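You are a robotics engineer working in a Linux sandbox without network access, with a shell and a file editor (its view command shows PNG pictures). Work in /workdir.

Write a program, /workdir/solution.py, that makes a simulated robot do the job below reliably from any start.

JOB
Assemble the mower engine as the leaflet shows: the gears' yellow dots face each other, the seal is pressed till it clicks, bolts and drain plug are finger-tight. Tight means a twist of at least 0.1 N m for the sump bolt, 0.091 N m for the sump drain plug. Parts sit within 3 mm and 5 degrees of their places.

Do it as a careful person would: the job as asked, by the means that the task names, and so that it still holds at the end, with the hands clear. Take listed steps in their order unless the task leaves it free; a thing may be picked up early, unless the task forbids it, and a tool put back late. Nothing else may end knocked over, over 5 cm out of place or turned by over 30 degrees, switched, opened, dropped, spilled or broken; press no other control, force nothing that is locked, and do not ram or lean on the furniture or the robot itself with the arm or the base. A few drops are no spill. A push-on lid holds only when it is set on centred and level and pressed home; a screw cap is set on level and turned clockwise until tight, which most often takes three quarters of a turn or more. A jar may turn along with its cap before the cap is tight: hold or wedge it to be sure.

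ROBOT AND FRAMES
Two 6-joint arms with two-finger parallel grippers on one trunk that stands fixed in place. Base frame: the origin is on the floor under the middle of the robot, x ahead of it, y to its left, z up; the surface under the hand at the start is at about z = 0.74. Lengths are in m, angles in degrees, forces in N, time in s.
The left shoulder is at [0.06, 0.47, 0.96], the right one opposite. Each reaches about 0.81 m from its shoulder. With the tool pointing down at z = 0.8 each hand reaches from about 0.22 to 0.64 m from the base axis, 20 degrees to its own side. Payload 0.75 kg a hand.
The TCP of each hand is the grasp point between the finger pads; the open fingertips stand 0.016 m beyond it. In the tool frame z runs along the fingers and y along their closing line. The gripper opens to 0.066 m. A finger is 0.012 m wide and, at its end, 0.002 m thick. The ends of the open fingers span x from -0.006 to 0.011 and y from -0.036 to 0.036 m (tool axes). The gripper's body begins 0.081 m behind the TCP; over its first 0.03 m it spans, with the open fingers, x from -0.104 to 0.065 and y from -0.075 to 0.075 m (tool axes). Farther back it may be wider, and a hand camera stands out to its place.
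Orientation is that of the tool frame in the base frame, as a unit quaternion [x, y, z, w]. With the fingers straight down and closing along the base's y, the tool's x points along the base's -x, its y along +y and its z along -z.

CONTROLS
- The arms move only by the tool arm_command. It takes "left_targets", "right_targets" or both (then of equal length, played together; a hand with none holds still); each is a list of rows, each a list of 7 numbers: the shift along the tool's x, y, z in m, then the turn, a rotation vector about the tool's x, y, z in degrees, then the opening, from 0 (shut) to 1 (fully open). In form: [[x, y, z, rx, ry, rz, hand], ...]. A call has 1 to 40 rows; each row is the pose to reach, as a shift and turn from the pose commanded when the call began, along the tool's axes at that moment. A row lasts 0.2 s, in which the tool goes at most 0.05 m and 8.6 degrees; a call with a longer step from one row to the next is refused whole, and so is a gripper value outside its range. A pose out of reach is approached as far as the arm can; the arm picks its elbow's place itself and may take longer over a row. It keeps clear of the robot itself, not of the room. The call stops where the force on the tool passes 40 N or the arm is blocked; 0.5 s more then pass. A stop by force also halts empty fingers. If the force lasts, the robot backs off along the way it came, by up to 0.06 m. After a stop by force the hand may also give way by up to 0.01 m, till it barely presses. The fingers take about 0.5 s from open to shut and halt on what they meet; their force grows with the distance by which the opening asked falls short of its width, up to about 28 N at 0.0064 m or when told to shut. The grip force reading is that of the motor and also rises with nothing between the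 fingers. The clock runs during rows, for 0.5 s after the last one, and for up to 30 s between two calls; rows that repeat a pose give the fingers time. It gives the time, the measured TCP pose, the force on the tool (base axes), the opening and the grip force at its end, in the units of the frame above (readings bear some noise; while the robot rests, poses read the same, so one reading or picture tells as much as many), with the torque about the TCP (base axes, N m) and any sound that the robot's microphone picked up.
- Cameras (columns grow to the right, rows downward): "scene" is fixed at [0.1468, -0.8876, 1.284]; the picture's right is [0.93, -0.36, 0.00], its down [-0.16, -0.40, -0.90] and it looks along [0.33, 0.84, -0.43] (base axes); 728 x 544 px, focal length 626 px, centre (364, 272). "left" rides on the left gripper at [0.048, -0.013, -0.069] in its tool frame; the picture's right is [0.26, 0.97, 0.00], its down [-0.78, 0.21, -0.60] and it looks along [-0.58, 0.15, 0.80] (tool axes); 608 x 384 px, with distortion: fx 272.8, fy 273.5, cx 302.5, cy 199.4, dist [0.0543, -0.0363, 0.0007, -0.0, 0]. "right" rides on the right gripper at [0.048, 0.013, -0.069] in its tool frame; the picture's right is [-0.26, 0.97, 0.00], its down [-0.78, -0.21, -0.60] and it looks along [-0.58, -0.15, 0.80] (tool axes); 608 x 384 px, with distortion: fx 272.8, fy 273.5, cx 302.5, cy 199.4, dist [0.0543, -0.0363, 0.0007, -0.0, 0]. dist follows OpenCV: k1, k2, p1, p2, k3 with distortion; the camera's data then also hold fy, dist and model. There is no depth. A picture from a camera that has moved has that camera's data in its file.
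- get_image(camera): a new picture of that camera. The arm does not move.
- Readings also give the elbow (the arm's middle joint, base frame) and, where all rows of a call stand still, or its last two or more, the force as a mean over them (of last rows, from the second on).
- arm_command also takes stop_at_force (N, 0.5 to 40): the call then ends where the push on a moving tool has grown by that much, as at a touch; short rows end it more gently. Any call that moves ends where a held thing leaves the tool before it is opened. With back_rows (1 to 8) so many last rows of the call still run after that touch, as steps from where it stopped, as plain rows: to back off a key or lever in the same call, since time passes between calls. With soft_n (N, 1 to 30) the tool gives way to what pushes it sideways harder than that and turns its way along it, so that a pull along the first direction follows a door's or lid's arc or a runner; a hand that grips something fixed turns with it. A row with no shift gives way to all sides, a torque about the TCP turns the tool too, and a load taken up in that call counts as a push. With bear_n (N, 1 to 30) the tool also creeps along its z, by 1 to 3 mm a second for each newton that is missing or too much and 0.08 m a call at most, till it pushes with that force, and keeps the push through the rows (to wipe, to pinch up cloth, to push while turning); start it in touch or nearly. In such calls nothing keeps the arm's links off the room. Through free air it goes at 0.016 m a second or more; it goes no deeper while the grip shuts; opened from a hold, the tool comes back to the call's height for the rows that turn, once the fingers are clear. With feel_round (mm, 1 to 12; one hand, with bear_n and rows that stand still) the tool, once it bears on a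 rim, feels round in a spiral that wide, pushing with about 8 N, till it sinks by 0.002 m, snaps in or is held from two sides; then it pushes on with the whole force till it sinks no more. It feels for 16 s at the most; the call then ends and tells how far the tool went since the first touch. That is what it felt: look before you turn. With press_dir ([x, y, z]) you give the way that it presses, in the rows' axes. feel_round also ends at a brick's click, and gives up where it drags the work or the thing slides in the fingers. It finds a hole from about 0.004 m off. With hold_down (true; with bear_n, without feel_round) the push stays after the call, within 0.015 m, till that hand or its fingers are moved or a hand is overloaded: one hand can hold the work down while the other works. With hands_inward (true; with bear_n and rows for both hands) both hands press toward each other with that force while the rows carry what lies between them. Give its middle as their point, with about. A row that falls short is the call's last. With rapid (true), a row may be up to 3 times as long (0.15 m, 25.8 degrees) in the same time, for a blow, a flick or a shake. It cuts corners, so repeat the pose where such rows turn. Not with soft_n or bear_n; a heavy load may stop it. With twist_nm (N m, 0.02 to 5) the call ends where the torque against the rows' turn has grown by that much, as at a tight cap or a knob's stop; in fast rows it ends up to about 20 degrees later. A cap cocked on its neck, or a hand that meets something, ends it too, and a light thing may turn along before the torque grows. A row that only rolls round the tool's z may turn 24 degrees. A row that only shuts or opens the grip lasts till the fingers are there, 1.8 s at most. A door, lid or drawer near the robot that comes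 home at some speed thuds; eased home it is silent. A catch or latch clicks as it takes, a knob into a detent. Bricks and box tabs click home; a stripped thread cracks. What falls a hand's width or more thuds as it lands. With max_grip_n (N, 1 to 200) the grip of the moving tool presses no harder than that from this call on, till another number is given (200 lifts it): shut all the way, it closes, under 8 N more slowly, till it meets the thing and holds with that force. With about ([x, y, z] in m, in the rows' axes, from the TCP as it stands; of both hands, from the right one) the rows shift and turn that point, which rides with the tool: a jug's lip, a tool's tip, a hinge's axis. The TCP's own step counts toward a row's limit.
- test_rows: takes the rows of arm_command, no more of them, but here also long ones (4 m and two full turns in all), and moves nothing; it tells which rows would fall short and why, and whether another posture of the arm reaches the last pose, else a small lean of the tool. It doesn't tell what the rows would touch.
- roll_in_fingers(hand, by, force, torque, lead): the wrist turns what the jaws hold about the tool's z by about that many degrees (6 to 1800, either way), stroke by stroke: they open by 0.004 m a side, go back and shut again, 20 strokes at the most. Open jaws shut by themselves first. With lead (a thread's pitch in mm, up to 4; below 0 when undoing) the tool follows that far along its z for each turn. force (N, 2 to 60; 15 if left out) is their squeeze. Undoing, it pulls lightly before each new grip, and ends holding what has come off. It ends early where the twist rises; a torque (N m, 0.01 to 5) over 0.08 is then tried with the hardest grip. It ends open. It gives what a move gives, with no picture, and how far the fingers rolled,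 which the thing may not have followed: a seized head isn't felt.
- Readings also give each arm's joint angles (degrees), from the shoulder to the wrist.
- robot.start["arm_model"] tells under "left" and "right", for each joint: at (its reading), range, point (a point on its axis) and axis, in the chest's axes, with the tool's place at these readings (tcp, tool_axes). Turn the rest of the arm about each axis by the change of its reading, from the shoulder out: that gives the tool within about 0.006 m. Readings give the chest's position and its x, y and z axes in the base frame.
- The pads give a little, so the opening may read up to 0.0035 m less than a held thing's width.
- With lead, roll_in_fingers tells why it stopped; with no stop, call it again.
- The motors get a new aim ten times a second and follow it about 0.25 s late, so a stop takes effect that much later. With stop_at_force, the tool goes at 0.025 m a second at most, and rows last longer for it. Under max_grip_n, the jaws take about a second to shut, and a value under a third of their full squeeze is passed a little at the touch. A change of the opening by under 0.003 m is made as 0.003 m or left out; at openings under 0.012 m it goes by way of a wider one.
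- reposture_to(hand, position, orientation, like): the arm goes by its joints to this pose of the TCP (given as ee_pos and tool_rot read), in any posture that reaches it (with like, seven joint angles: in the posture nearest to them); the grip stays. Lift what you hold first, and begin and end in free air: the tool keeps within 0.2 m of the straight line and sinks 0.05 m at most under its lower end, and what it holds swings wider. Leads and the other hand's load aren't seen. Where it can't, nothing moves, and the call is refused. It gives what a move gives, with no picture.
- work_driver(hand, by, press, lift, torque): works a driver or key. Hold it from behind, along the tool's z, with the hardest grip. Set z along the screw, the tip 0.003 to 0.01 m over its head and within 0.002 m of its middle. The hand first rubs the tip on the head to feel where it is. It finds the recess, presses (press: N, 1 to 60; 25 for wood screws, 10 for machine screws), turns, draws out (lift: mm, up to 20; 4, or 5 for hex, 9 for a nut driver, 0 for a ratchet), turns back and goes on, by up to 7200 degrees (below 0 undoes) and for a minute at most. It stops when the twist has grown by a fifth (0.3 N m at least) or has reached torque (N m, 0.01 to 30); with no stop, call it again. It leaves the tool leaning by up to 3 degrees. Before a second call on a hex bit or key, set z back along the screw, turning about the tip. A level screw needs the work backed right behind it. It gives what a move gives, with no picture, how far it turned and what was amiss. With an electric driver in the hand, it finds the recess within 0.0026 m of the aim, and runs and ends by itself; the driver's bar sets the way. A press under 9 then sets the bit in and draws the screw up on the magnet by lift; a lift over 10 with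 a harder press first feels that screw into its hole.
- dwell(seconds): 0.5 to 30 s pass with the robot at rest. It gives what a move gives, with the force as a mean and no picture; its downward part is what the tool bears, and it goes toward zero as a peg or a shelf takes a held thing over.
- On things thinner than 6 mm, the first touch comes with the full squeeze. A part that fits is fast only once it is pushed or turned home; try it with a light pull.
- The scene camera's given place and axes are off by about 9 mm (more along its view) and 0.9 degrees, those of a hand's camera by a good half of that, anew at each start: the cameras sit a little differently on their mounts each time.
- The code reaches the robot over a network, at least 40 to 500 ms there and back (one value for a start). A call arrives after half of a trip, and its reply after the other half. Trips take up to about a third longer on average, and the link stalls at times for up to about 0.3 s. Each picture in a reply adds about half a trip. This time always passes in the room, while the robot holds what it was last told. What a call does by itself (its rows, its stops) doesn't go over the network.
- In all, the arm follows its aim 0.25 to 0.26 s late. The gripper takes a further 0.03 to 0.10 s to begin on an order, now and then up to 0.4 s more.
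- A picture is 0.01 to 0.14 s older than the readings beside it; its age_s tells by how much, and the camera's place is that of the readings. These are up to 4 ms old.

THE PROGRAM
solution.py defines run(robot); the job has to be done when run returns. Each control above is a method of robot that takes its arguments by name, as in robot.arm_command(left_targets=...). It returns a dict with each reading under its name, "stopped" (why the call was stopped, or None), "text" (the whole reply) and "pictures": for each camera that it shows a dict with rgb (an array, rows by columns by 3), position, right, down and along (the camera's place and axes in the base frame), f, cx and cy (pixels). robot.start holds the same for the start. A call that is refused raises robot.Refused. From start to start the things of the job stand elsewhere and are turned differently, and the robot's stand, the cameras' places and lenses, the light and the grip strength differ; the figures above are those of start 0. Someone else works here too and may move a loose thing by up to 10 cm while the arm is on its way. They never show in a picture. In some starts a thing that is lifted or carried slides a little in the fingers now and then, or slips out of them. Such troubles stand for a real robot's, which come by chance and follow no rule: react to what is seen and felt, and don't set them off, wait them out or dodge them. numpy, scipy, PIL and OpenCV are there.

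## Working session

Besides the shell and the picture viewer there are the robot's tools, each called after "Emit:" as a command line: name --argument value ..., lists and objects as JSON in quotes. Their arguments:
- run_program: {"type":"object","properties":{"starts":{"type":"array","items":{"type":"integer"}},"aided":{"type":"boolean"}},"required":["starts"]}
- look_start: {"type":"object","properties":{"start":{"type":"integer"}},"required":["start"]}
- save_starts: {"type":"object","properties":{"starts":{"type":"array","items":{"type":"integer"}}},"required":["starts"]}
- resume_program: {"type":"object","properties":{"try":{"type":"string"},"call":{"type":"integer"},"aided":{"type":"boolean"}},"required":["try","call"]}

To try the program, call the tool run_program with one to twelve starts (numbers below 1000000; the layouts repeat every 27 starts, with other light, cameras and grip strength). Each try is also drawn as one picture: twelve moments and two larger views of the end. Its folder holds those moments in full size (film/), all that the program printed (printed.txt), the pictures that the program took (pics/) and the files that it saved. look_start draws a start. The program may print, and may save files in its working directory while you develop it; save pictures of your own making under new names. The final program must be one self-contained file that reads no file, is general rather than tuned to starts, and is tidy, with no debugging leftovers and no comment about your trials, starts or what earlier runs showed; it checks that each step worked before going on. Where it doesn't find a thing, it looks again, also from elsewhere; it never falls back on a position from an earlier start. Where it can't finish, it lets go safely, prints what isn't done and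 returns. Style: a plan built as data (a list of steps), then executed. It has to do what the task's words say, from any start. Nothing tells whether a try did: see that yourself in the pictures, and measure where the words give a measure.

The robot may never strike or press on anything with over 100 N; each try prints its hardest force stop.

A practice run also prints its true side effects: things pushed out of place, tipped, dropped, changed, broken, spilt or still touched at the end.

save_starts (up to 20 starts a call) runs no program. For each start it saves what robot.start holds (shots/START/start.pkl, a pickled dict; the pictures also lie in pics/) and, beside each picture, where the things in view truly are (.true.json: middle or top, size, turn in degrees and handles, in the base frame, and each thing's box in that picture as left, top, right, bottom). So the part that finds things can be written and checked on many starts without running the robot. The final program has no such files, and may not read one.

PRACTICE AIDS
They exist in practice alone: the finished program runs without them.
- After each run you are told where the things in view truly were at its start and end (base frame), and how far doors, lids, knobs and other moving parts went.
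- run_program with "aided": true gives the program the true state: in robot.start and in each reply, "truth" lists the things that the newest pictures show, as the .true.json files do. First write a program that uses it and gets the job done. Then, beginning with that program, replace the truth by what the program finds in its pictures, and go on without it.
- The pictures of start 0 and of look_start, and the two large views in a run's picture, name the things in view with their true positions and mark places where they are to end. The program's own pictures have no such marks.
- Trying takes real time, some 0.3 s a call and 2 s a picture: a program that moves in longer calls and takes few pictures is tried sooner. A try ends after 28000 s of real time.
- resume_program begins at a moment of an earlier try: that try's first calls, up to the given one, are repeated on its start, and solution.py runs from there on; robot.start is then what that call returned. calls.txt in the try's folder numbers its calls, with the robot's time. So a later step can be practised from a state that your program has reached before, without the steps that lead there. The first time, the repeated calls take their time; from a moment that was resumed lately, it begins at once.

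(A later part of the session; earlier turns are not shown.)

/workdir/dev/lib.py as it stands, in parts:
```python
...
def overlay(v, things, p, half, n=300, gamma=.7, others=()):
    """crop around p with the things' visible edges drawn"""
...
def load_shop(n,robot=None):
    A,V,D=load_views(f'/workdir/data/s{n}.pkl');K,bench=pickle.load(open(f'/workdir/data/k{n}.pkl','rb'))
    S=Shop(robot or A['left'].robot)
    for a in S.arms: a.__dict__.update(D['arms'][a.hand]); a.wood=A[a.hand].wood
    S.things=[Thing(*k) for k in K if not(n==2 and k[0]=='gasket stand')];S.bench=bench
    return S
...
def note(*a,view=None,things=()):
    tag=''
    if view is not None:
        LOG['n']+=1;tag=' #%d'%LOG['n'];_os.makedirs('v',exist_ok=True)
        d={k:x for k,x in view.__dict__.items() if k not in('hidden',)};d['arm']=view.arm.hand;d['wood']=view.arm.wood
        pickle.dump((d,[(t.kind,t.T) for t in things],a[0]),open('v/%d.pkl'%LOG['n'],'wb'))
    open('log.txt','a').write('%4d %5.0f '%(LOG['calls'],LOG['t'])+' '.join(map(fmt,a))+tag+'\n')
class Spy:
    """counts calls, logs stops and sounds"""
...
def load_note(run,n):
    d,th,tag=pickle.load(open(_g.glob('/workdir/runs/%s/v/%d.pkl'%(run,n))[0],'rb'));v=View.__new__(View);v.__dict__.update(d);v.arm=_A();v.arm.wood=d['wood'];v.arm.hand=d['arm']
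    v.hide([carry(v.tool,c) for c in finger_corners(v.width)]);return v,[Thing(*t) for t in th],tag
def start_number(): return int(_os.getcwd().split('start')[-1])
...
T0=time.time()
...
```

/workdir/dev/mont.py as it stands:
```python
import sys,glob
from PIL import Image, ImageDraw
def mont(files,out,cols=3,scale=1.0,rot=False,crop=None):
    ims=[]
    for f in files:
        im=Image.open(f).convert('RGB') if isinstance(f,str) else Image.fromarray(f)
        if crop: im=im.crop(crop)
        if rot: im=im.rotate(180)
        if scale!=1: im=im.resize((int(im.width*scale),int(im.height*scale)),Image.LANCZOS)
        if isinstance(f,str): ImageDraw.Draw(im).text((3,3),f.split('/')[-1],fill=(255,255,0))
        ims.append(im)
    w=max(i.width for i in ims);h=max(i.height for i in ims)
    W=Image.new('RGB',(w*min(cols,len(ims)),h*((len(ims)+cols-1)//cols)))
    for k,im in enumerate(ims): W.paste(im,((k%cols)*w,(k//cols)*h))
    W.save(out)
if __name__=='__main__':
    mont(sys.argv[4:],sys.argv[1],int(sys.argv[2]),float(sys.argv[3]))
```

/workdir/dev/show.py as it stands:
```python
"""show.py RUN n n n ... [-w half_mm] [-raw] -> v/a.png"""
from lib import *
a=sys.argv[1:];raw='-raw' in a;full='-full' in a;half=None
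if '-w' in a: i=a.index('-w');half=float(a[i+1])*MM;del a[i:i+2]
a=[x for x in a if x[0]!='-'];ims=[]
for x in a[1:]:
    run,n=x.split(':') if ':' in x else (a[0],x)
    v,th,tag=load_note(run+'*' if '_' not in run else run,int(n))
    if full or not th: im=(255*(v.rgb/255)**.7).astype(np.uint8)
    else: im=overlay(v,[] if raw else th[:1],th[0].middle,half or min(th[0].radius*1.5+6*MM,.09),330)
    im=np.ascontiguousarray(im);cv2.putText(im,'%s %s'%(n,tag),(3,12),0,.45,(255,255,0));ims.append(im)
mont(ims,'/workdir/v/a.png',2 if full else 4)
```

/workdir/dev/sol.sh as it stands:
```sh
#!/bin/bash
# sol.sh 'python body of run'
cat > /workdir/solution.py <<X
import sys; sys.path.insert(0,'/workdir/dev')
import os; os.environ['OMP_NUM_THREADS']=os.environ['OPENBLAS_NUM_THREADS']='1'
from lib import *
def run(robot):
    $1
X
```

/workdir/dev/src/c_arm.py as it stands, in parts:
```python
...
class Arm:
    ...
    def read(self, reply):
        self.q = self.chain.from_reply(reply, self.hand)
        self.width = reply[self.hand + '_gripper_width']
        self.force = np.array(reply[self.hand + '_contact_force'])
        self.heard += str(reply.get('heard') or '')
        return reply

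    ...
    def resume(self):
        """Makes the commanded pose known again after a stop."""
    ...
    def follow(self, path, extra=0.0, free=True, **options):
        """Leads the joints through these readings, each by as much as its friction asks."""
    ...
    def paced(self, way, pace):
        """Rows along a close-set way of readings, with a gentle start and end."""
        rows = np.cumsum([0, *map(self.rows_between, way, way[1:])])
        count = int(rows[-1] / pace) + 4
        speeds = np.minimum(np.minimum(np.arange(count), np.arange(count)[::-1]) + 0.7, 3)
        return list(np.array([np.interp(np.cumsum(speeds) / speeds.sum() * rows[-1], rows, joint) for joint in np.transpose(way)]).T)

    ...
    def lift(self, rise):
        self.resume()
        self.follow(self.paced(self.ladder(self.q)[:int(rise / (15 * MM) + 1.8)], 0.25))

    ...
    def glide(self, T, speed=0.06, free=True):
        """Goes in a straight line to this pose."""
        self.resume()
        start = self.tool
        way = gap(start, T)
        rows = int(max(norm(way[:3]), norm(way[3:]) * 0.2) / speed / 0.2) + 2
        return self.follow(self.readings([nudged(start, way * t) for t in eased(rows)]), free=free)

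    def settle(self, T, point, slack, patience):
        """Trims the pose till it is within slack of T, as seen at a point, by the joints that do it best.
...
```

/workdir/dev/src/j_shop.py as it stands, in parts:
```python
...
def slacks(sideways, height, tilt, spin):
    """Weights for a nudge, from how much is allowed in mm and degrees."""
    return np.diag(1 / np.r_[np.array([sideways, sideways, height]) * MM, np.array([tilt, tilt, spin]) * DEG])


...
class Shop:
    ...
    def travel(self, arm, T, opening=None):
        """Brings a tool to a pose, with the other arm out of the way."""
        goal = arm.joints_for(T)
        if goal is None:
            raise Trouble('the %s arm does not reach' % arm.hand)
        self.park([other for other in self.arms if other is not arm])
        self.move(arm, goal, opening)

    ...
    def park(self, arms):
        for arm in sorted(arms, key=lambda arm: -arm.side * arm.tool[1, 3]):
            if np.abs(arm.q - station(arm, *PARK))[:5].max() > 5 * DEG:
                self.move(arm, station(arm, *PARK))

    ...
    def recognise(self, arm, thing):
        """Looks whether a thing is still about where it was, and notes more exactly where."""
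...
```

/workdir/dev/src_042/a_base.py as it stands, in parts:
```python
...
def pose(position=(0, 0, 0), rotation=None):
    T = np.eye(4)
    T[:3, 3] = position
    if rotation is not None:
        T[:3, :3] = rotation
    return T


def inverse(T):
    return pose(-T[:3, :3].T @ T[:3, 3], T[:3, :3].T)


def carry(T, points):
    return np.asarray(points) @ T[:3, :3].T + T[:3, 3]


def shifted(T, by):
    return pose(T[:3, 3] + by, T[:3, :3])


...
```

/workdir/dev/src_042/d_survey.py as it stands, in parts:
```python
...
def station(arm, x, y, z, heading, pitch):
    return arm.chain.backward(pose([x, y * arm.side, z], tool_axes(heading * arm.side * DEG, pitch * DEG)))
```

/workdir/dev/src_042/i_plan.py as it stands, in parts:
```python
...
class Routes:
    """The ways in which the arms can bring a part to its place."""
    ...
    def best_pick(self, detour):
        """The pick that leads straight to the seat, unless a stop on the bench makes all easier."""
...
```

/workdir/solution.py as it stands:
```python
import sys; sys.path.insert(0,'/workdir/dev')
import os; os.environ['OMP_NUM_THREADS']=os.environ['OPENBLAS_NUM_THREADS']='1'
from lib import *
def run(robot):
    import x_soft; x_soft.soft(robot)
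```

Emit:
run_program --starts '[0,1,5,6,7,8,9,11]' --aided true

```text
start 0: the program ran to its end; ended at 290 s after 271 calls; force stops 0; side effects: none; picture: runs/049_start0/film.png
truly, at the start (base frame, m): timing gear middle [0.321, -0.13, 0.747], turned 56.0 degrees; camshaft middle [0.602, -0.079, 0.778], turned 105.0 degrees; governor gear middle [0.34, -0.286, 0.749], turned 101.0 degrees; governor sleeve middle [0.498, -0.42, 0.749], turned 20.0 degrees; thrust washer middle [0.413, -0.202, 0.741], turned 61.0 degrees; ball bearing middle [0.447, -0.086, 0.746], turned 23.0 degrees; dowel pin middle [0.307, -0.367, 0.75], turned 51.0 degrees; dowel pin middle [0.368, -0.218, 0.75], turned 77.0 degrees; sump gasket middle [0.4, 0.309, 0.755], turned -119.0 degrees; sump cover middle [0.642, 0.371, 0.76], turned 68.0 degrees; drive pulley middle [0.741, -0.351, 0.751], turned -69.0 degrees; oil seal middle [0.436, -0.171, 0.744], turned 70.0 degrees; sump drain plug middle [0.39, -0.393, 0.75], turned 127.0 degrees; sump bolt middle [0.679, -0.244, 0.746], turned -24.0 degrees; sump bolt middle [0.322, -0.012, 0.746], turned -134.0 degrees; sump bolt middle [0.65, -0.324, 0.747], turned 106.0 degrees
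truly, at the end (base frame, m): timing gear middle [0.321, -0.13, 0.747], turned 56.0 degrees; camshaft middle [0.602, -0.079, 0.778], turned 105.0 degrees; governor gear middle [0.34, -0.286, 0.749], turned 101.0 degrees; governor sleeve middle [0.498, -0.42, 0.749], turned 20.0 degrees; thrust washer middle [0.413, -0.202, 0.741], turned 61.0 degrees; ball bearing middle [0.447, -0.086, 0.746], turned 23.0 degrees; dowel pin middle [0.307, -0.367, 0.75], turned 51.0 degrees; dowel pin middle [0.368, -0.218, 0.75], turned 77.0 degrees; sump gasket middle [0.401, 0.309, 0.755], turned -119.0 degrees; sump cover middle [0.642, 0.371, 0.76], turned 68.0 degrees; drive pulley middle [0.741, -0.351, 0.751], turned -69.0 degrees; oil seal middle [0.436, -0.171, 0.744], turned 70.0 degrees; sump drain plug middle [0.39, -0.393, 0.75], turned 127.0 degrees; sump bolt middle [0.679, -0.244, 0.746], turned -24.0 degrees; sump bolt middle [0.322, -0.012, 0.746], turned -134.0 degrees; sump bolt middle [0.65, -0.324, 0.747], turned 106.0 degrees

start 1: the program ran to its end; ended at 305 s after 267 calls; force stops 0; side effects: none; picture: runs/049_start1/film.png
truly, at the start (base frame, m): timing gear middle [0.268, -0.02, 0.747], turned 146.0 degrees; camshaft middle [0.479, -0.296, 0.783], turned -35.0 degrees; governor gear middle [0.266, -0.188, 0.749], turned 84.0 degrees; governor sleeve middle [0.324, -0.109, 0.749], turned 46.0 degrees; thrust washer middle [0.394, -0.019, 0.741], turned 170.0 degrees; ball bearing middle [0.285, -0.327, 0.746], turned -164.0 degrees; dowel pin middle [0.655, -0.212, 0.75], turned -88.0 degrees; dowel pin middle [0.268, 0.037, 0.75], turned -26.0 degrees; sump gasket middle [0.347, 0.395, 0.755], turned -71.0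 degrees; sump cover middle [0.592, 0.433, 0.76], turned 168.0 degrees; drive pulley middle [0.365, -0.357, 0.751], turned -158.0 degrees; oil seal middle [0.258, 0.113, 0.744], turned -28.0 degrees; sump drain plug middle [0.483, -0.041, 0.75], turned -172.0 degrees; sump bolt middle [0.537, -0.012, 0.747], turned -143.0 degrees; sump bolt middle [0.502, 0.209, 0.747], turned -70.0 degrees; sump bolt middle [0.552, 0.061, 0.747], turned 61.0 degrees
truly, at the end (base frame, m): timing gear middle [0.268, -0.02, 0.747], turned 146.0 degrees; camshaft middle [0.479, -0.296, 0.783], turned -35.0 degrees; governor gear middle [0.266, -0.188, 0.749], turned 84.0 degrees; governor sleeve middle [0.324, -0.109, 0.749], turned 46.0 degrees; thrust washer middle [0.394, -0.019, 0.741], turned 170.0 degrees; ball bearing middle [0.285, -0.327, 0.746], turned -164.0 degrees; dowel pin middle [0.655, -0.212, 0.75], turned -88.0 degrees; dowel pin middle [0.268, 0.037, 0.75], turned -26.0 degrees; sump gasket middle [0.349, 0.395, 0.755], turned -71.0 degrees; sump cover middle [0.592, 0.433, 0.76], turned 168.0 degrees; drive pulley middle [0.365, -0.357, 0.751], turned -158.0 degrees; oil seal middle [0.258, 0.113, 0.744], turned -28.0 degrees; sump drain plug middle [0.483, -0.041, 0.75], turned -172.0 degrees; sump bolt middle [0.537, -0.012, 0.747], turned -143.0 degrees; sump bolt middle [0.552, 0.061, 0.747], turned 61.0 degrees; sump bolt middle [0.584, 0.125, 0.747], turned -57.0 degrees

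start 5: the program ran to its end; ended at 255 s after 268 calls; force stops 0; side effects: none; picture: runs/049_start5/film.png
truly, at the start (base frame, m): timing gear middle [0.601, -0.142, 0.747], turned 157.0 degrees; camshaft middle [0.554, -0.473, 0.778], turned -76.0 degrees; governor gear middle [0.366, -0.385, 0.749], turned 124.0 degrees; governor sleeve middle [0.312, -0.197, 0.749], turned 48.0 degrees; thrust washer middle [0.361, -0.204, 0.741], turned -53.0 degrees; ball bearing middle [0.326, -0.277, 0.746], turned -65.0 degrees; dowel pin middle [0.531, -0.162, 0.75], turned -13.0 degrees; dowel pin middle [0.451, -0.397, 0.754], turned 94.0 degrees; sump gasket middle [0.414, 0.235, 0.755], turned -125.0 degrees; sump cover middle [0.678, 0.283, 0.76], turned 149.0 degrees; drive pulley middle [0.453, -0.511, 0.751], turned -22.0 degrees; oil seal middle [0.674, -0.373, 0.744], turned 150.0 degrees; sump drain plug middle [0.654, -0.406, 0.75], turned 56.0 degrees; sump bolt middle [0.345, -0.137, 0.746], turned 154.0 degrees; sump bolt middle [0.316, 0.055, 0.747], turned -68.0 degrees; sump bolt middle [0.442, -0.22, 0.747], turned -92.0 degrees
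truly, at the end (base frame, m): timing gear middle [0.601, -0.142, 0.747], turned 157.0 degrees; camshaft middle [0.554, -0.473, 0.778], turned -76.0 degrees; governor gear middle [0.366, -0.385, 0.749], turned 124.0 degrees; governor sleeve middle [0.312, -0.197, 0.749], turned 48.0 degrees; thrust washer middle [0.361, -0.204, 0.741], turned -53.0 degrees; ball bearing middle [0.326, -0.277, 0.746], turned -65.0 degrees; dowel pin middle [0.531, -0.162, 0.75], turned -13.0 degrees; dowel pin middle [0.451, -0.397, 0.754], turned 94.0 degrees; sump gasket middle [0.415, 0.235, 0.755], turned -125.0 degrees; sump cover middle [0.678, 0.283, 0.76], turned 149.0 degrees; drive pulley middle [0.453, -0.511, 0.751], turned -22.0 degrees; oil seal middle [0.674, -0.373, 0.744], turned 150.0 degrees; sump drain plug middle [0.654, -0.406, 0.75], turned 56.0 degrees; sump bolt middle [0.345, -0.137, 0.746], turned 154.0 degrees; sump bolt middle [0.316, 0.055, 0.747], turned -68.0 degrees; sump bolt middle [0.442, -0.22, 0.747], turned -92.0 degrees

start 6: the program ran to its end; ended at 352 s after 275 calls; force stops 0; side effects: none; picture: runs/049_start6/film.png
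truly, at the start (base frame, m): timing gear middle [0.278, -0.077, 0.747], turned 128.0 degrees; camshaft middle [0.482, -0.058, 0.778], turned 109.0 degrees; governor gear middle [0.384, -0.101, 0.749], turned -48.0 degrees; governor sleeve middle [0.339, -0.381, 0.749], turned 82.0 degrees; thrust washer middle [0.352, -0.274, 0.741], turned 156.0 degrees; ball bearing middle [0.264, 0.163, 0.746], turned -12.0 degrees; dowel pin middle [0.531, -0.411, 0.75], turned -6.0 degrees; dowel pin middle [0.573, -0.027, 0.75], turned 175.0 degrees; sump gasket middle [0.377, 0.357, 0.755], turned -62.0 degrees; sump cover middle [0.604, 0.337, 0.76], turned -173.0 degrees; drive pulley middle [0.29, -0.349, 0.751], turned 88.0 degrees; oil seal middle [0.703, -0.325, 0.744], turned 109.0 degrees; sump drain plug middle [0.48, -0.41, 0.75], turned 68.0 degrees; sump bolt middle [0.359, -0.421, 0.746], turned -147.0 degrees; sump bolt middle [0.485, -0.364, 0.746], turned -140.0 degrees; sump bolt middle [0.263, -0.151, 0.747], turned -120.0 degrees
truly, at the end (base frame, m): timing gear middle [0.278, -0.077, 0.747], turned 128.0 degrees; camshaft middle [0.482, -0.058, 0.778], turned 109.0 degrees; governor gear middle [0.384, -0.101, 0.749], turned -48.0 degrees; governor sleeve middle [0.339, -0.381, 0.749], turned 82.0 degrees; thrust washer middle [0.352, -0.274, 0.741], turned 156.0 degrees; ball bearing middle [0.264, 0.163, 0.746], turned -12.0 degrees; dowel pin middle [0.531, -0.411, 0.75], turned -6.0 degrees; dowel pin middle [0.573, -0.027, 0.75], turned 175.0 degrees; sump gasket middle [0.377, 0.357, 0.755], turned -63.0 degrees; sump cover middle [0.604, 0.337, 0.76], turned -173.0 degrees; drive pulley middle [0.29, -0.349, 0.751], turned 88.0 degrees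; oil seal middle [0.703, -0.325, 0.744], turned 109.0 degrees; sump drain plug middle [0.48, -0.41, 0.75], turned 68.0 degrees; sump bolt middle [0.359, -0.421, 0.746], turned -147.0 degrees; sump bolt middle [0.485, -0.364, 0.746], turned -140.0 degrees; sump bolt middle [0.263, -0.151, 0.747], turned -120.0 degrees

start 7: the program ran to its end; ended at 326 s after 268 calls; force stops 0; side effects: none; picture: runs/049_start7/film.png
truly, at the start (base frame, m): timing gear middle [0.618, -0.174, 0.747], turned -110.0 degrees; camshaft middle [0.564, -0.33, 0.778], turned 91.0 degrees; governor gear middle [0.322, -0.185, 0.749], turned -92.0 degrees; governor sleeve middle [0.431, -0.394, 0.749], turned -49.0 degrees; thrust washer middle [0.392, -0.131, 0.741], turned 80.0 degrees; ball bearing middle [0.314, 0.038, 0.746], turned -105.0 degrees; dowel pin middle [0.539, -0.408, 0.75], turned 111.0 degrees; dowel pin middle [0.357, -0.267, 0.75], turned -9.0 degrees; sump gasket middle [0.398, 0.311, 0.755], turned -93.0 degrees; sump cover middle [0.618, 0.372, 0.76], turned 98.0 degrees; drive pulley middle [0.318, -0.384, 0.751], turned 15.0 degrees; oil seal middle [0.422, -0.201, 0.744], turned 137.0 degrees; sump drain plug middle [0.309, -0.024, 0.75], turned 34.0 degrees; sump bolt middle [0.618, -0.025, 0.747], turned 128.0 degrees; sump bolt middle [0.645, -0.261, 0.747], turned -136.0 degrees; sump bolt middle [0.561, -0.033, 0.747], turned -131.0 degrees
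truly, at the end (base frame, m): timing gear middle [0.618, -0.174, 0.747], turned -110.0 degrees; camshaft middle [0.564, -0.33, 0.778], turned 91.0 degrees; governor gear middle [0.322, -0.185, 0.749], turned -92.0 degrees; governor sleeve middle [0.431, -0.394, 0.749], turned -49.0 degrees; thrust washer middle [0.392, -0.131, 0.741], turned 80.0 degrees; ball bearing middle [0.314, 0.038, 0.746], turned -105.0 degrees; dowel pin middle [0.539, -0.408, 0.75], turned 111.0 degrees; dowel pin middle [0.357, -0.267, 0.75], turned -9.0 degrees; sump gasket middle [0.4, 0.312, 0.755], turned -92.0 degrees; sump cover middle [0.618, 0.372, 0.76], turned 98.0 degrees; drive pulley middle [0.318, -0.384, 0.751], turned 15.0 degrees; oil seal middle [0.422, -0.201, 0.744], turned 137.0 degrees; sump drain plug middle [0.309, -0.024, 0.75], turned 34.0 degrees; sump bolt middle [0.618, -0.025, 0.747], turned 128.0 degrees; sump bolt middle [0.645, -0.261, 0.747], turned -136.0 degrees; sump bolt middle [0.372, -0.307, 0.747], turned 152.0 degrees

start 8: the program ran to its end; ended at 299 s after 286 calls; force stops 0; side effects: en gasket broken; picture: runs/049_start8/film.png
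truly, at the start (base frame, m): timing gear middle [0.502, -0.3, 0.747], turned -29.0 degrees; camshaft middle [0.606, 0.061, 0.778], turned 91.0 degrees; governor gear middle [0.325, 0.194, 0.749], turned 80.0 degrees; governor sleeve middle [0.432, -0.123, 0.749], turned 92.0 degrees; thrust washer middle [0.355, -0.007, 0.741], turned -42.0 degrees; ball bearing middle [0.446, -0.048, 0.746], turned 5.0 degrees; dowel pin middle [0.362, -0.124, 0.75], turned 36.0 degrees; dowel pin middle [0.317, 0.076, 0.75], turned 60.0 degrees; sump gasket middle [0.425, 0.47, 0.755], turned -94.0 degrees; sump cover middle [0.67, 0.49, 0.76], turned 131.0 degrees; drive pulley middle [0.327, -0.307, 0.751], turned -166.0 degrees; oil seal middle [0.353, 0.026, 0.745], turned -2.0 degrees; sump drain plug middle [0.354, -0.178, 0.75], turned 174.0 degrees; sump bolt middle [0.426, 0.038, 0.747], turned -27.0 degrees; sump bolt middle [0.615, 0.225, 0.747], turned 92.0 degrees; sump bolt middle [0.308, -0.151, 0.747], turned 95.0 degrees
truly, at the end (base frame, m): camshaft middle [0.606, 0.061, 0.778], turned 91.0 degrees; governor gear middle [0.325, 0.194, 0.749], turned 80.0 degrees; governor sleeve middle [0.432, -0.123, 0.749], turned 92.0 degrees; thrust washer middle [0.355, -0.007, 0.741], turned -42.0 degrees; ball bearing middle [0.446, -0.048, 0.746], turned 5.0 degrees; dowel pin middle [0.362, -0.124, 0.75], turned 36.0 degrees; dowel pin middle [0.317, 0.076, 0.75], turned 60.0 degrees; sump gasket middle [0.425, 0.47, 0.755], turned -94.0 degrees; sump cover middle [0.67, 0.49, 0.76], turned 131.0 degrees; drive pulley middle [0.327, -0.307, 0.751], turned -166.0 degrees; oil seal middle [0.353, 0.026, 0.745], turned -2.0 degrees; sump drain plug middle [0.354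, -0.178, 0.75], turned 174.0 degrees; sump bolt middle [0.615, 0.225, 0.747], turned 92.0 degrees; sump bolt middle [0.308, -0.151, 0.747], turned 95.0 degrees; gasket rest middle [0.419, 0.475, 0.747], turned -87.0 degrees; washer rest middle [0.435, -0.235, 0.746], turned -90.0 degrees

start 9: the program ran to its end; ended at 261 s after 261 calls; force stops 0; side effects: none; picture: runs/049_start9/film.png
truly, at the start (base frame, m): timing gear middle [0.318, -0.11, 0.747], turned -114.0 degrees; camshaft middle [0.551, -0.264, 0.769], turned -72.0 degrees; governor gear middle [0.324, -0.218, 0.749], turned -23.0 degrees; governor sleeve middle [0.276, -0.367, 0.749], turned 100.0 degrees; thrust washer middle [0.441, -0.351, 0.741], turned 64.0 degrees; ball bearing middle [0.264, 0.228, 0.746], turned -122.0 degrees; dowel pin middle [0.42, -0.173, 0.75], turned -155.0 degrees; dowel pin middle [0.531, 0.019, 0.75], turned 159.0 degrees; sump gasket middle [0.348, 0.392, 0.755], turned -94.0 degrees; sump cover middle [0.623, 0.433, 0.76], turned 145.0 degrees; drive pulley middle [0.277, -0.305, 0.751], turned 172.0 degrees; oil seal middle [0.342, -0.353, 0.744], turned -94.0 degrees; sump drain plug middle [0.373, -0.15, 0.75], turned -161.0 degrees; sump bolt middle [0.555, 0.068, 0.747], turned -37.0 degrees; sump bolt middle [0.567, -0.146, 0.747], turned -119.0 degrees; sump bolt middle [0.267, -0.038, 0.747], turned 171.0 degrees
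truly, at the end (base frame, m): timing gear middle [0.318, -0.11, 0.747], turned -114.0 degrees; camshaft middle [0.551, -0.264, 0.769], turned -72.0 degrees; governor gear middle [0.324, -0.218, 0.749], turned -23.0 degrees; thrust washer middle [0.441, -0.351, 0.741], turned 64.0 degrees; ball bearing middle [0.264, 0.228, 0.746], turned -122.0 degrees; dowel pin middle [0.42, -0.173, 0.75], turned -155.0 degrees; sump gasket middle [0.349, 0.393, 0.755], turned -94.0 degrees; sump cover middle [0.623, 0.433, 0.76], turned 145.0 degrees; drive pulley middle [0.277, -0.305, 0.751], turned 172.0 degrees; oil seal middle [0.342, -0.353, 0.744], turned -94.0 degrees; sump drain plug middle [0.373, -0.15, 0.75], turned -161.0 degrees; sump bolt middle [0.567, -0.146, 0.747], turned -119.0 degrees; sump bolt middle [0.267, -0.038, 0.747], turned 171.0 degrees; gasket rest middle [0.349, 0.388, 0.747], turned -94.0 degrees; washer rest middle [0.385, -0.285, 0.746], turned -90.0 degrees

start 11: the program ran to its end; ended at 333 s after 281 calls; force stops 0; side effects: none; picture: runs/049_start11/film.png
truly, at the start (base frame, m): timing gear middle [0.311, 0.13, 0.747], turned -68.0 degrees; camshaft middle [0.583, 0.076, 0.778], turned 155.0 degrees; governor gear middle [0.367, -0.202, 0.749], turned 39.0 degrees; governor sleeve middle [0.727, -0.228, 0.749], turned -6.0 degrees; thrust washer middle [0.438, -0.04, 0.753], turned -51.0 degrees; ball bearing middle [0.433, -0.035, 0.746], turned -90.0 degrees; dowel pin middle [0.491, 0.028, 0.75], turned 140.0 degrees; dowel pin middle [0.397, 0.029, 0.75], turned 97.0 degrees; sump gasket middle [0.401, 0.445, 0.755], turned -124.0 degrees; sump cover middle [0.667, 0.471, 0.76], turned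 136.0 degrees; drive pulley middle [0.37, -0.023, 0.751], turned 1.0 degrees; oil seal middle [0.346, -0.093, 0.744], turned -24.0 degrees; sump drain plug middle [0.622, -0.157, 0.75], turned -25.0 degrees; sump bolt middle [0.632, -0.029, 0.747], turned 27.0 degrees; sump bolt middle [0.412, -0.111, 0.746], turned -147.0 degrees; sump bolt middle [0.302, 0.023, 0.747], turned 21.0 degrees
truly, at the end (base frame, m): timing gear middle [0.311, 0.13, 0.747], turned -68.0 degrees; camshaft middle [0.583, 0.076, 0.778], turned 155.0 degrees; governor gear middle [0.367, -0.202, 0.749], turned 39.0 degrees; governor sleeve middle [0.727, -0.228, 0.749], turned -6.0 degrees; thrust washer middle [0.438, -0.04, 0.753], turned -51.0 degrees; ball bearing middle [0.433, -0.035, 0.746], turned -90.0 degrees; sump gasket middle [0.402, 0.446, 0.755], turned -125.0 degrees; sump cover middle [0.667, 0.471, 0.76], turned 136.0 degrees; drive pulley middle [0.37, -0.023, 0.751], turned 1.0 degrees; oil seal middle [0.346, -0.093, 0.744], turned -24.0 degrees; sump drain plug middle [0.622, -0.157, 0.75], turned -25.0 degrees; sump bolt middle [0.632, -0.029, 0.747], turned 27.0 degrees; sump bolt middle [0.412, -0.111, 0.746], turned -147.0 degrees; sump bolt middle [0.302, 0.023, 0.747], turned 21.0 degrees; sump bolt middle [0.365, -0.276, 0.747], turned 104.0 degrees; gasket rest middle [0.399, 0.441, 0.747], turned -124.0 degrees
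```

```bash
cd /workdir/runs; for s in 0 1 5 6 7 8 9 11; do echo "== $s"; grep empty 049_start$s/log.txt | cut -c17- | sed 's/\([0-9.]*\):\([0-9.]*\)\/\([0-9.]*\)/\2/g'; grep trial 049_start$s/log.txt | awk '{printf "%s%s/%s ", ($4=="True"&&$7=="True")?"":"!", $5, $6} END{print ""}'; done; grep -c STOPPED 049_start*/log.txt
```

```text
== 0
 16.0 16.0 17.0 17.0 17.0 17.0 17.0 17.0 17.0 17.0 17.0 17.0 17.0 17.9 17.9 17.9 17.9 17.9 17.9 17.9
18.10/3.30 18.10/3.30 18.10/2.30 !17.90/3.00 !18.10/2.70 18.10/3.10 18.10/2.50 18.10/2.60 18.10/2.80 17.90/2.80 18.10/2.90 18.10/2.50 18.10/2.80 18.10/2.40 17.90/2.70 18.10/2.70 18.10/3.00 18.10/3.10 18.10/2.90 18.10/2.70 
== 1
 16.1 16.1 16.1 17.0 17.0 17.0 17.0 17.0 17.0 17.0 17.0 17.0 17.0 18.0 18.0 18.0 18.0 18.0 18.0 18.0
18.00/3.30 18.00/3.30 18.00/2.60 18.00/2.90 18.00/2.90 18.00/2.90 18.00/3.20 18.00/3.10 18.00/2.70 18.00/2.80 18.00/3.20 18.00/3.10 18.00/3.00 18.00/3.30 18.00/3.50 18.00/3.40 18.00/3.60 18.00/2.70 18.00/2.90 18.00/3.30 
== 5
 15.9 15.9 15.9 17.0 17.0 17.0 17.0 17.0 17.0 17.0 17.0 17.0 17.0 18.1 18.1 18.1 18.1 18.1 18.1 18.1
18.10/3.50 18.10/2.90 18.10/3.50 18.10/3.40 18.10/3.40 18.10/3.70 18.10/3.50 18.10/2.70 18.10/3.60 18.10/3.60 18.10/3.80 18.10/3.50 18.10/3.00 18.10/4.20 18.10/3.10 18.10/3.40 18.10/2.90 18.10/4.00 18.10/3.60 18.10/2.90 
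== 6
 16.0 16.0 17.0 17.0 17.0 17.0 17.0 17.0 17.0 17.0 17.0 17.0 17.0 18.1 18.1 18.1 18.1 18.1 18.1 18.1
18.10/3.20 18.10/3.60 18.10/3.40 18.10/3.20 18.10/3.40 18.10/3.60 18.10/3.60 18.10/2.90 18.10/3.40 18.10/3.00 18.10/3.20 18.10/3.40 18.10/3.20 18.10/3.30 18.10/2.90 18.10/3.60 18.10/3.60 18.10/3.30 18.10/3.40 18.10/2.80 
== 7
 15.9 15.9 17.1 17.1 17.1 17.1 17.1 17.1 17.1 17.1 17.1 17.1 17.1 18.0 18.0 18.0 18.0 18.0 18.0 18.0
18.00/2.80 18.00/3.10 18.00/2.90 18.00/3.30 18.00/3.20 18.00/3.20 18.00/3.30 18.00/2.90 18.00/3.00 18.00/3.10 18.00/3.60 18.00/3.50 18.00/2.70 18.00/3.50 18.00/3.00 18.00/3.40 18.00/3.50 18.00/3.20 18.00/3.50 18.00/3.50 
== 8
 16.0 16.0 17.0 17.0 17.0 17.0 17.0 17.0 17.0 17.0 17.0 17.0 17.0 18.0 18.0 18.0 18.0 18.0 18.0 18.0
!17.20/31.60 !17.20/32.10 !17.00/31.80 17.90/3.30 !17.20/32.00 !17.20/32.60 !17.20/32.10 !17.20/32.40 !17.20/31.90 !17.20/32.90 !17.20/33.20 !17.20/32.10 !17.20/32.40 !17.20/32.10 !17.20/32.10 !17.20/32.20 !17.20/32.60 !17.20/31.70 !17.20/33.20 !17.20/33.10 
== 9
 16.0 16.0 17.0 17.0 17.0 17.0 17.0 17.0 17.0 17.0 17.0 17.0 17.0 17.9 17.9 17.9 17.9 17.9 17.9 17.9
17.90/2.90 17.90/3.60 18.10/3.20 17.90/3.30 17.90/3.10 18.10/4.20 17.90/3.50 17.90/3.50 17.90/3.40 17.90/3.40 17.90/3.30 17.90/3.40 17.90/3.20 17.90/3.50 17.90/3.60 18.10/3.80 18.10/3.80 17.90/3.10 17.90/3.20 17.90/3.10 
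== 11
 16.0 16.0 16.0 16.8 16.8 16.8 16.8 16.8 16.8 16.8 16.8 16.8 16.8 18.0 18.0 18.0 18.0 18.0 18.0 18.0
18.00/4.00 18.00/3.20 18.00/3.50 18.00/3.40 18.00/3.10 18.00/3.60 18.00/4.00 18.00/3.30 18.00/3.30 18.00/2.70 18.00/3.30 18.00/3.40 18.00/3.10 18.00/3.40 18.00/3.50 18.00/3.10 18.00/3.20 18.00/3.50 18.00/3.20 18.00/3.80 
049_start0/log.txt:2
049_start1/log.txt:0
049_start11/log.txt:0
049_start5/log.txt:0
049_start6/log.txt:0
049_start7/log.txt:0
049_start8/log.txt:19
049_start9/log.txt:0
```

```bash
cd /workdir/runs; grep -v empty 049_start8/log.txt | head -24 | cut -c1-170; grep -n STOPPED 049_start0/log.txt | cut -c1-200; grep -B3 -A3 STOPPED 049_start0/log.txt | cut -c1-170 | head -20; c=$(grep -m1 STOPPED 049_start8/log.txt | awk '{print $1}'); awk -v c=$c '/^--- /{p=($2>=c-1&&$2<=c)} p' 049_start8/texts.txt | grep -v 'elbow\|joint\|chest' | cut -c1-250
```

```text
   7    13 recognise gasket [-0.2 0.4 0.1 -0.0 -0.0 0.2] 1.04 #1
  70    86 recognise gasket [-0.1 -0.2 0.2 -0.0 -0.0 -0.1] 1.02 #2
  73    90 STOPPED stopped in row 1 (left hand): the held thing left the tool; the commanded pose is now the measured one
  74    90 measure gasket [0.3 0.3 -0.3 -0.2 -0.4 0.0] 1.00 17.20 #3
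  76    92 trial True 17.20 31.60 False 31.90 0.40 32.50
  78    94 recognise gasket [-0.3 -0.3 0.2 0.0 0.0 0.4] 1.01 #4
  81    96 recognise gasket [-0.1 -0.0 0.2 -0.0 0.0 0.0] 1.02 #5
  83    99 STOPPED stopped in row 2 (left hand): the held thing left the tool; the commanded pose is now the measured one
  86   101 measure gasket [0.3 0.2 -0.3 -0.4 0.3 -0.1] 1.02 17.20 #6
  87   103 trial False 17.20 32.10 True 31.50 0.48 31.80
  89   104 recognise gasket [-0.6 -2.0 0.2 0.0 -0.0 0.0] 1.02 #7
  92   107 recognise gasket [-0.2 0.3 0.2 -0.0 0.0 0.0] 1.02 #8
  95   111 STOPPED stopped in row 1 (left hand): the held thing left the tool; the commanded pose is now the measured one
  96   111 measure gasket [-1.5 0.5 -1.4 0.5 -1.3 -1.5] 0.99 16.80 #9
  98   114 trial True 17.00 31.80 False 32.20 2.04 31.70
 100   115 recognise gasket [-0.4 -0.8 0.2 0.0 0.0 -0.9] 1.02 #10
 104   118 recognise gasket [-0.2 0.0 0.1 0.0 0.0 -0.0] 1.03 #11
 108   122 measure gasket [-2.2 0.0 -2.9 -0.0 2.7 -2.9] 1.03 17.90 #12
 109   125 trial True 17.90 3.30 True 3.00 3.98 3.10
 111   126 recognise gasket [-0.3 -0.2 0.2 -0.0 -0.0 -0.4] 1.00 #13
 114   129 recognise gasket [-0.0 -0.2 0.1 -0.0 -0.0 0.0] 1.03 #14
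 116   132 STOPPED stopped in row 2 (left hand): the held thing left the tool; the commanded pose is now the measured one
 119   135 measure gasket [-0.2 0.2 -0.5 -0.3 0.1 -0.5] 1.01 17.20 #15
 120   137 trial False 17.20 32.00 True 31.90 0.54 32.30
16: 104   116 STOPPED stopped in row 4 (left hand): the held thing left the tool; the commanded pose is now the measured one
22: 115   131 STOPPED stopped in row 4 (left hand): the held thing left the tool; the commanded pose is now the measured one
  96   108 trial True 18.10 2.30 True 2.20 0.60 2.90
  98   110 recognise gasket [0.9 -0.2 0.1 -0.0 0.0 0.1] 1.03 #10
 101   112 recognise gasket [0.7 -0.1 0.1 -0.0 0.0 0.1] 1.02 #11
 104   116 STOPPED stopped in row 4 (left hand): the held thing left the tool; the commanded pose is now the measured one
 105   116 slid? 0.43 0.97 [1.0 -0.0 8.9 0.3 -19.2 -0.8]
 105   116 measure gasket [1.0 -0.0 8.9 0.3 -19.2 -0.8] 0.97 17.10 #12
 107   121 trial True 17.90 3.00 False 0.00 19.25 0.00
 109   122 recognise gasket [4.4 0.1 0.1 -0.0 0.0 2.0] 1.04 #13
 112   127 recognise gasket [-0.7 0.3 0.1 -0.0 0.0 -0.2] 1.03 #14
 115   131 STOPPED stopped in row 4 (left hand): the held thing left the tool; the commanded pose is now the measured one
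 116   131 slid? 0.40 1.00 [-1.1 -0.2 8.8 1.6 -5.2 -1.9]
 116   131 measure gasket [-1.1 -0.2 8.8 1.6 -5.2 -1.9] 1.00 17.10 #15
 118   135 trial True 18.10 2.70 False 0.10 5.80 0.10
--- 72 arm_command
t: 88.3
left_ee_pos: [0.4388, 0.5488, 0.7672]
left_tool_rot: [0.047, 0.999, -0.02, -0.014]
left_contact_force: [3.2, 0.2, 1.4]
left_mean force: [2.24, 0.87, -0.06]
left_wrist_torque: [-0.18, 0.16, 0.01]
left_gripper_width: 0.0172
left_finger_force: 31.6
right_ee_pos: [0.3291, -0.5226, 1.0318]
right_tool_rot: [0.001, 1.0, 0.0, 0.002]
right_contact_force: [0.2, -0.6, 0.0]
right_mean force: [0.07, -0.12, -0.34]
right_wrist_torque: [0.01, 0.03, -0.02]
right_gripper_width: 0.066
right_finger_force: 0.1
--- 73 arm_command
t: 89.6
left_ee_pos: [0.4398, 0.5491, 0.7688]
left_tool_rot: [0.047, 0.999, -0.02, -0.012]
left_contact_force: [-1.2, 0.3, 1.8]
left_wrist_torque: [-0.04, 0.08, 0.01]
left_gripper_width: 0.0172
left_finger_force: 31.9
right_ee_pos: [0.3291, -0.5226, 1.0318]
right_tool_rot: [0.001, 1.0, 0.0, 0.002]
right_contact_force: [0.0, -0.2, -0.3]
right_wrist_torque: [0.01, 0.0, -0.03]
right_gripper_width: 0.066
right_finger_force: 0.1
stopped in row 1 (left hand): the held thing left the tool; the commanded pose is now the measured one
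```

```bash
cd /workdir/runs; for c in 71 82 83 106 107; do awk -v c=$c '/^--- /{p=($2==c)} p' 049_start8/texts.txt | grep -v 'elbow\|joint\|chest\|right_\|torque\|rot' | cut -c1-250 | tr '\n' ' '; echo; done; sed -n '72,76p' 049_start8/calls.txt | cut -c1-300; cd ../dev; python show.py 049_start8 2 3 12 -w 30; cp ../v/a.png ../v/b.png; python show.py 049_start5 2 3 6 -w 30; python - <<'E'
import cv2,numpy as np
a=cv2.imread('/workdir/v/a.png');b=cv2.imread('/workdir/v/b.png');print(a.shape,b.shape)
cv2.imwrite('/workdir/v/a.png',np.vstack([b,a]))
E
```

```text
--- 71 arm_command t: 87.3 left_ee_pos: [0.4388, 0.5486, 0.7674] left_contact_force: [0.5, -0.3, -1.0] left_mean force: [0.84, 0.11, -1.52] left_gripper_width: 0.0211 left_finger_force: 0.0 
--- 82 arm_command t: 97.6 left_ee_pos: [0.438, 0.5481, 0.7678] left_contact_force: [2.0, -0.3, -1.6] left_mean force: [1.75, 0.51, -1.38] left_gripper_width: 0.0211 left_finger_force: 0.1 
--- 83 arm_command t: 98.8 left_ee_pos: [0.438, 0.5483, 0.7679] left_contact_force: [2.0, 0.9, -1.2] left_mean force: [1.66, 0.51, -0.88] left_gripper_width: 0.0172 left_finger_force: 32.1 stopped in row 2 (left hand): the held thing left the tool; the commanded pose is now the measured one 
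--- 106 arm_command t: 121.0 left_ee_pos: [0.4407, 0.5477, 0.7692] left_contact_force: [0.9, -0.1, 0.1] left_mean force: [0.69, 0.49, -0.74] left_gripper_width: 0.0179 left_finger_force: 3.3 
--- 107 arm_command t: 122.5 left_ee_pos: [0.4423, 0.5469, 0.7834] left_contact_force: [1.6, 1.1, -3.3] left_gripper_width: 0.0179 left_finger_force: 3.0 
72 88.3 s arm_command
73 89.6 s arm_command
74 90.0 s get_image
75 91.3 s reposture_to
76 92.4 s arm_command
(330, 990, 3) (330, 990, 3)
```

View /workdir/v/a.png

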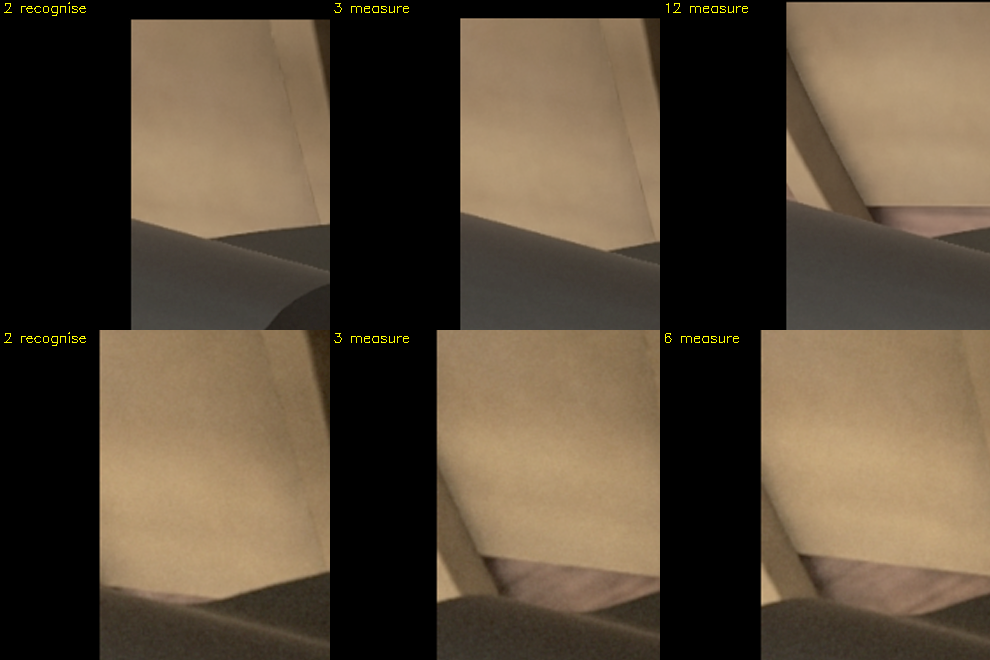

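```bash
cd /workdir/dev; cat > showtip.py <<'E'
import sys;from lib import *
ims=[]
for a in sys.argv[1:]:
    run,n=a.split(':');v,th,tag=load_note(run,int(n))
    im=overlay(v,th[:1] if 0 else [],carry(v.tool,PAD),.022,330);cv2.putText(im,a[4:]+' '+tag,(3,12),0,.4,(255,255,0));ims.append(im)
    print(a,gap(pose(),inverse(v.tool)@th[0].T)/SCALE, carry(inverse(th[0].T)@v.tool,TIP)/MM)
while len(ims)%3: ims.append(ims[0]*0)
cv2.imwrite('/workdir/v/a.png',np.vstack([np.hstack(ims[i:i+3]) for i in range(0,len(ims),3)])[...,::-1])
E
python showtip.py 049_start8:2 049_start8:3 049_start8:12 049_start5:2 049_start5:3 049_start9:3
```

```text
049_start8:2 [   4.01  -60.1    12.33  -11.43 -179.39   -0.25] [ 7.65 59.62 -2.49]
049_start8:3 [  3.83 -59.92  12.14  11.36 179.49  -0.25] [ 7.38 59.45 -3.04]
049_start8:12 [   2.48  -60.16   11.78  -15.85 -176.17    0.31] [ 9.41 59.44 -3.22]
049_start5:2 [  1.97 -60.03  13.27  11.99 179.58   0.07] [ 5.97 59.76 -1.69]
049_start5:3 [   2.45  -59.97   11.91  -12.35 -178.88   -0.68] [ 6.74 59.64 -2.61]
049_start9:3 [   2.35  -59.95   12.64  -13.04 -178.7    -0.64] [ 7.1  59.57 -1.89]
```

View /workdir/v/a.png

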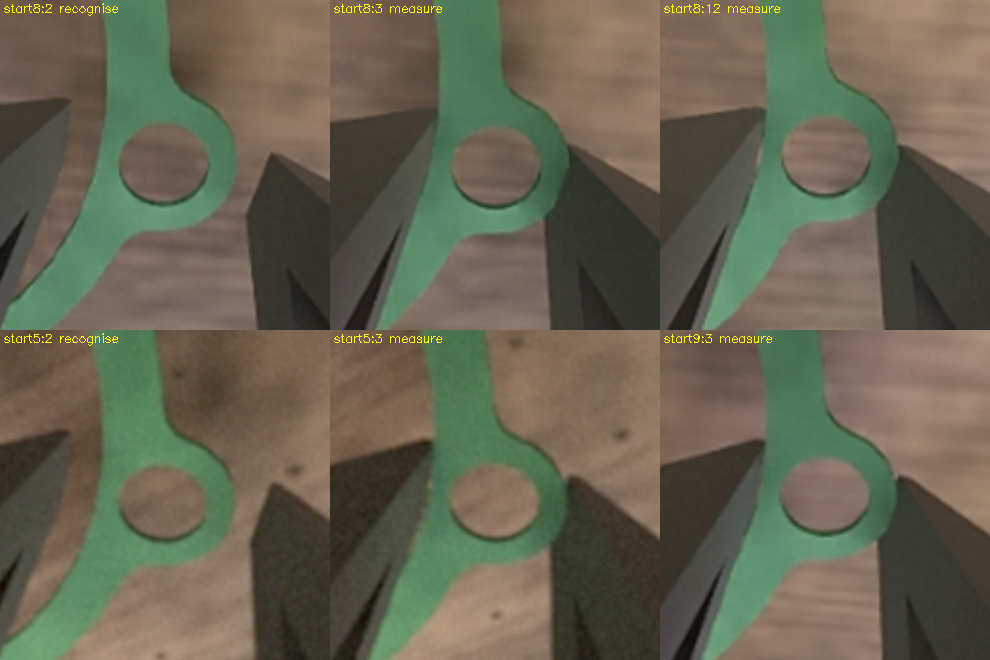

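```bash
cd /workdir
cd dev; cat > x_soft2.py <<'E'
from lib import *
VAR=[[[17.3]*2],[[17.15]*2],[[17.0]*2],[[16.85]*2],[[16.7]*2],[[17.0]],[[21]*2,[17.0]*2],[[21]*2,[16.8]*2],[[21]*2,[17.15]*2],[[22]*2,[17.0]*2],[[20]*2,[17.0]*2],[[21,21,21,17,17]],[[23,23,20,20,17,17]]]
def soft(robot):
    n=start_number();S=load_shop(n,Spy(robot))
    for a in S.arms: a.resume(); a.follow(a.paced(np.linspace(a.q,station(a,*PARK),20),1.)+[station(a,*PARK)])
    step=PLAN[8];t=[t for t in S.things if t.kind==step.kind][0];T0=t.T.copy()
    p=Routes(S,step,t).best_pick(3);a=p.arm;S.travel(a,shifted(t.T@p.grip,UP*HOVER),.027);S.recognise(a,t)
    def rows(ws):
        r=a.robot.arm_command(**{a.hand+'_targets':[[0]*6+[w/66] for w in ws]});a.read(r)
        if r['stopped']: a.sure=False
        return r
    for var in VAR:
        a.resume();tool=t.T@p.grip;a.glide(tool,.03);a.settle(tool,carry(tool,PAD),slacks(.8,1,1,1),2);S.recognise(a,t);out=[]
        for j in range(6):
            for ws in var: r=rows(ws)
            s='%s%.1f/%.0f'%('!'*bool(r['stopped']),a.width/MM,r[a.hand+'_finger_force'])
            r=rows([ws[-1]]);s+='>%s%.0f'%('!'*bool(r['stopped']),r[a.hand+'_finger_force']);out.append(s);rows([27,27])
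        note('var',var,*out)
    a.lift(HOVER);S.park(S.arms)
E
./sol.sh "import x_soft2; x_soft2.soft(robot)"
```

```text
(no output)
```

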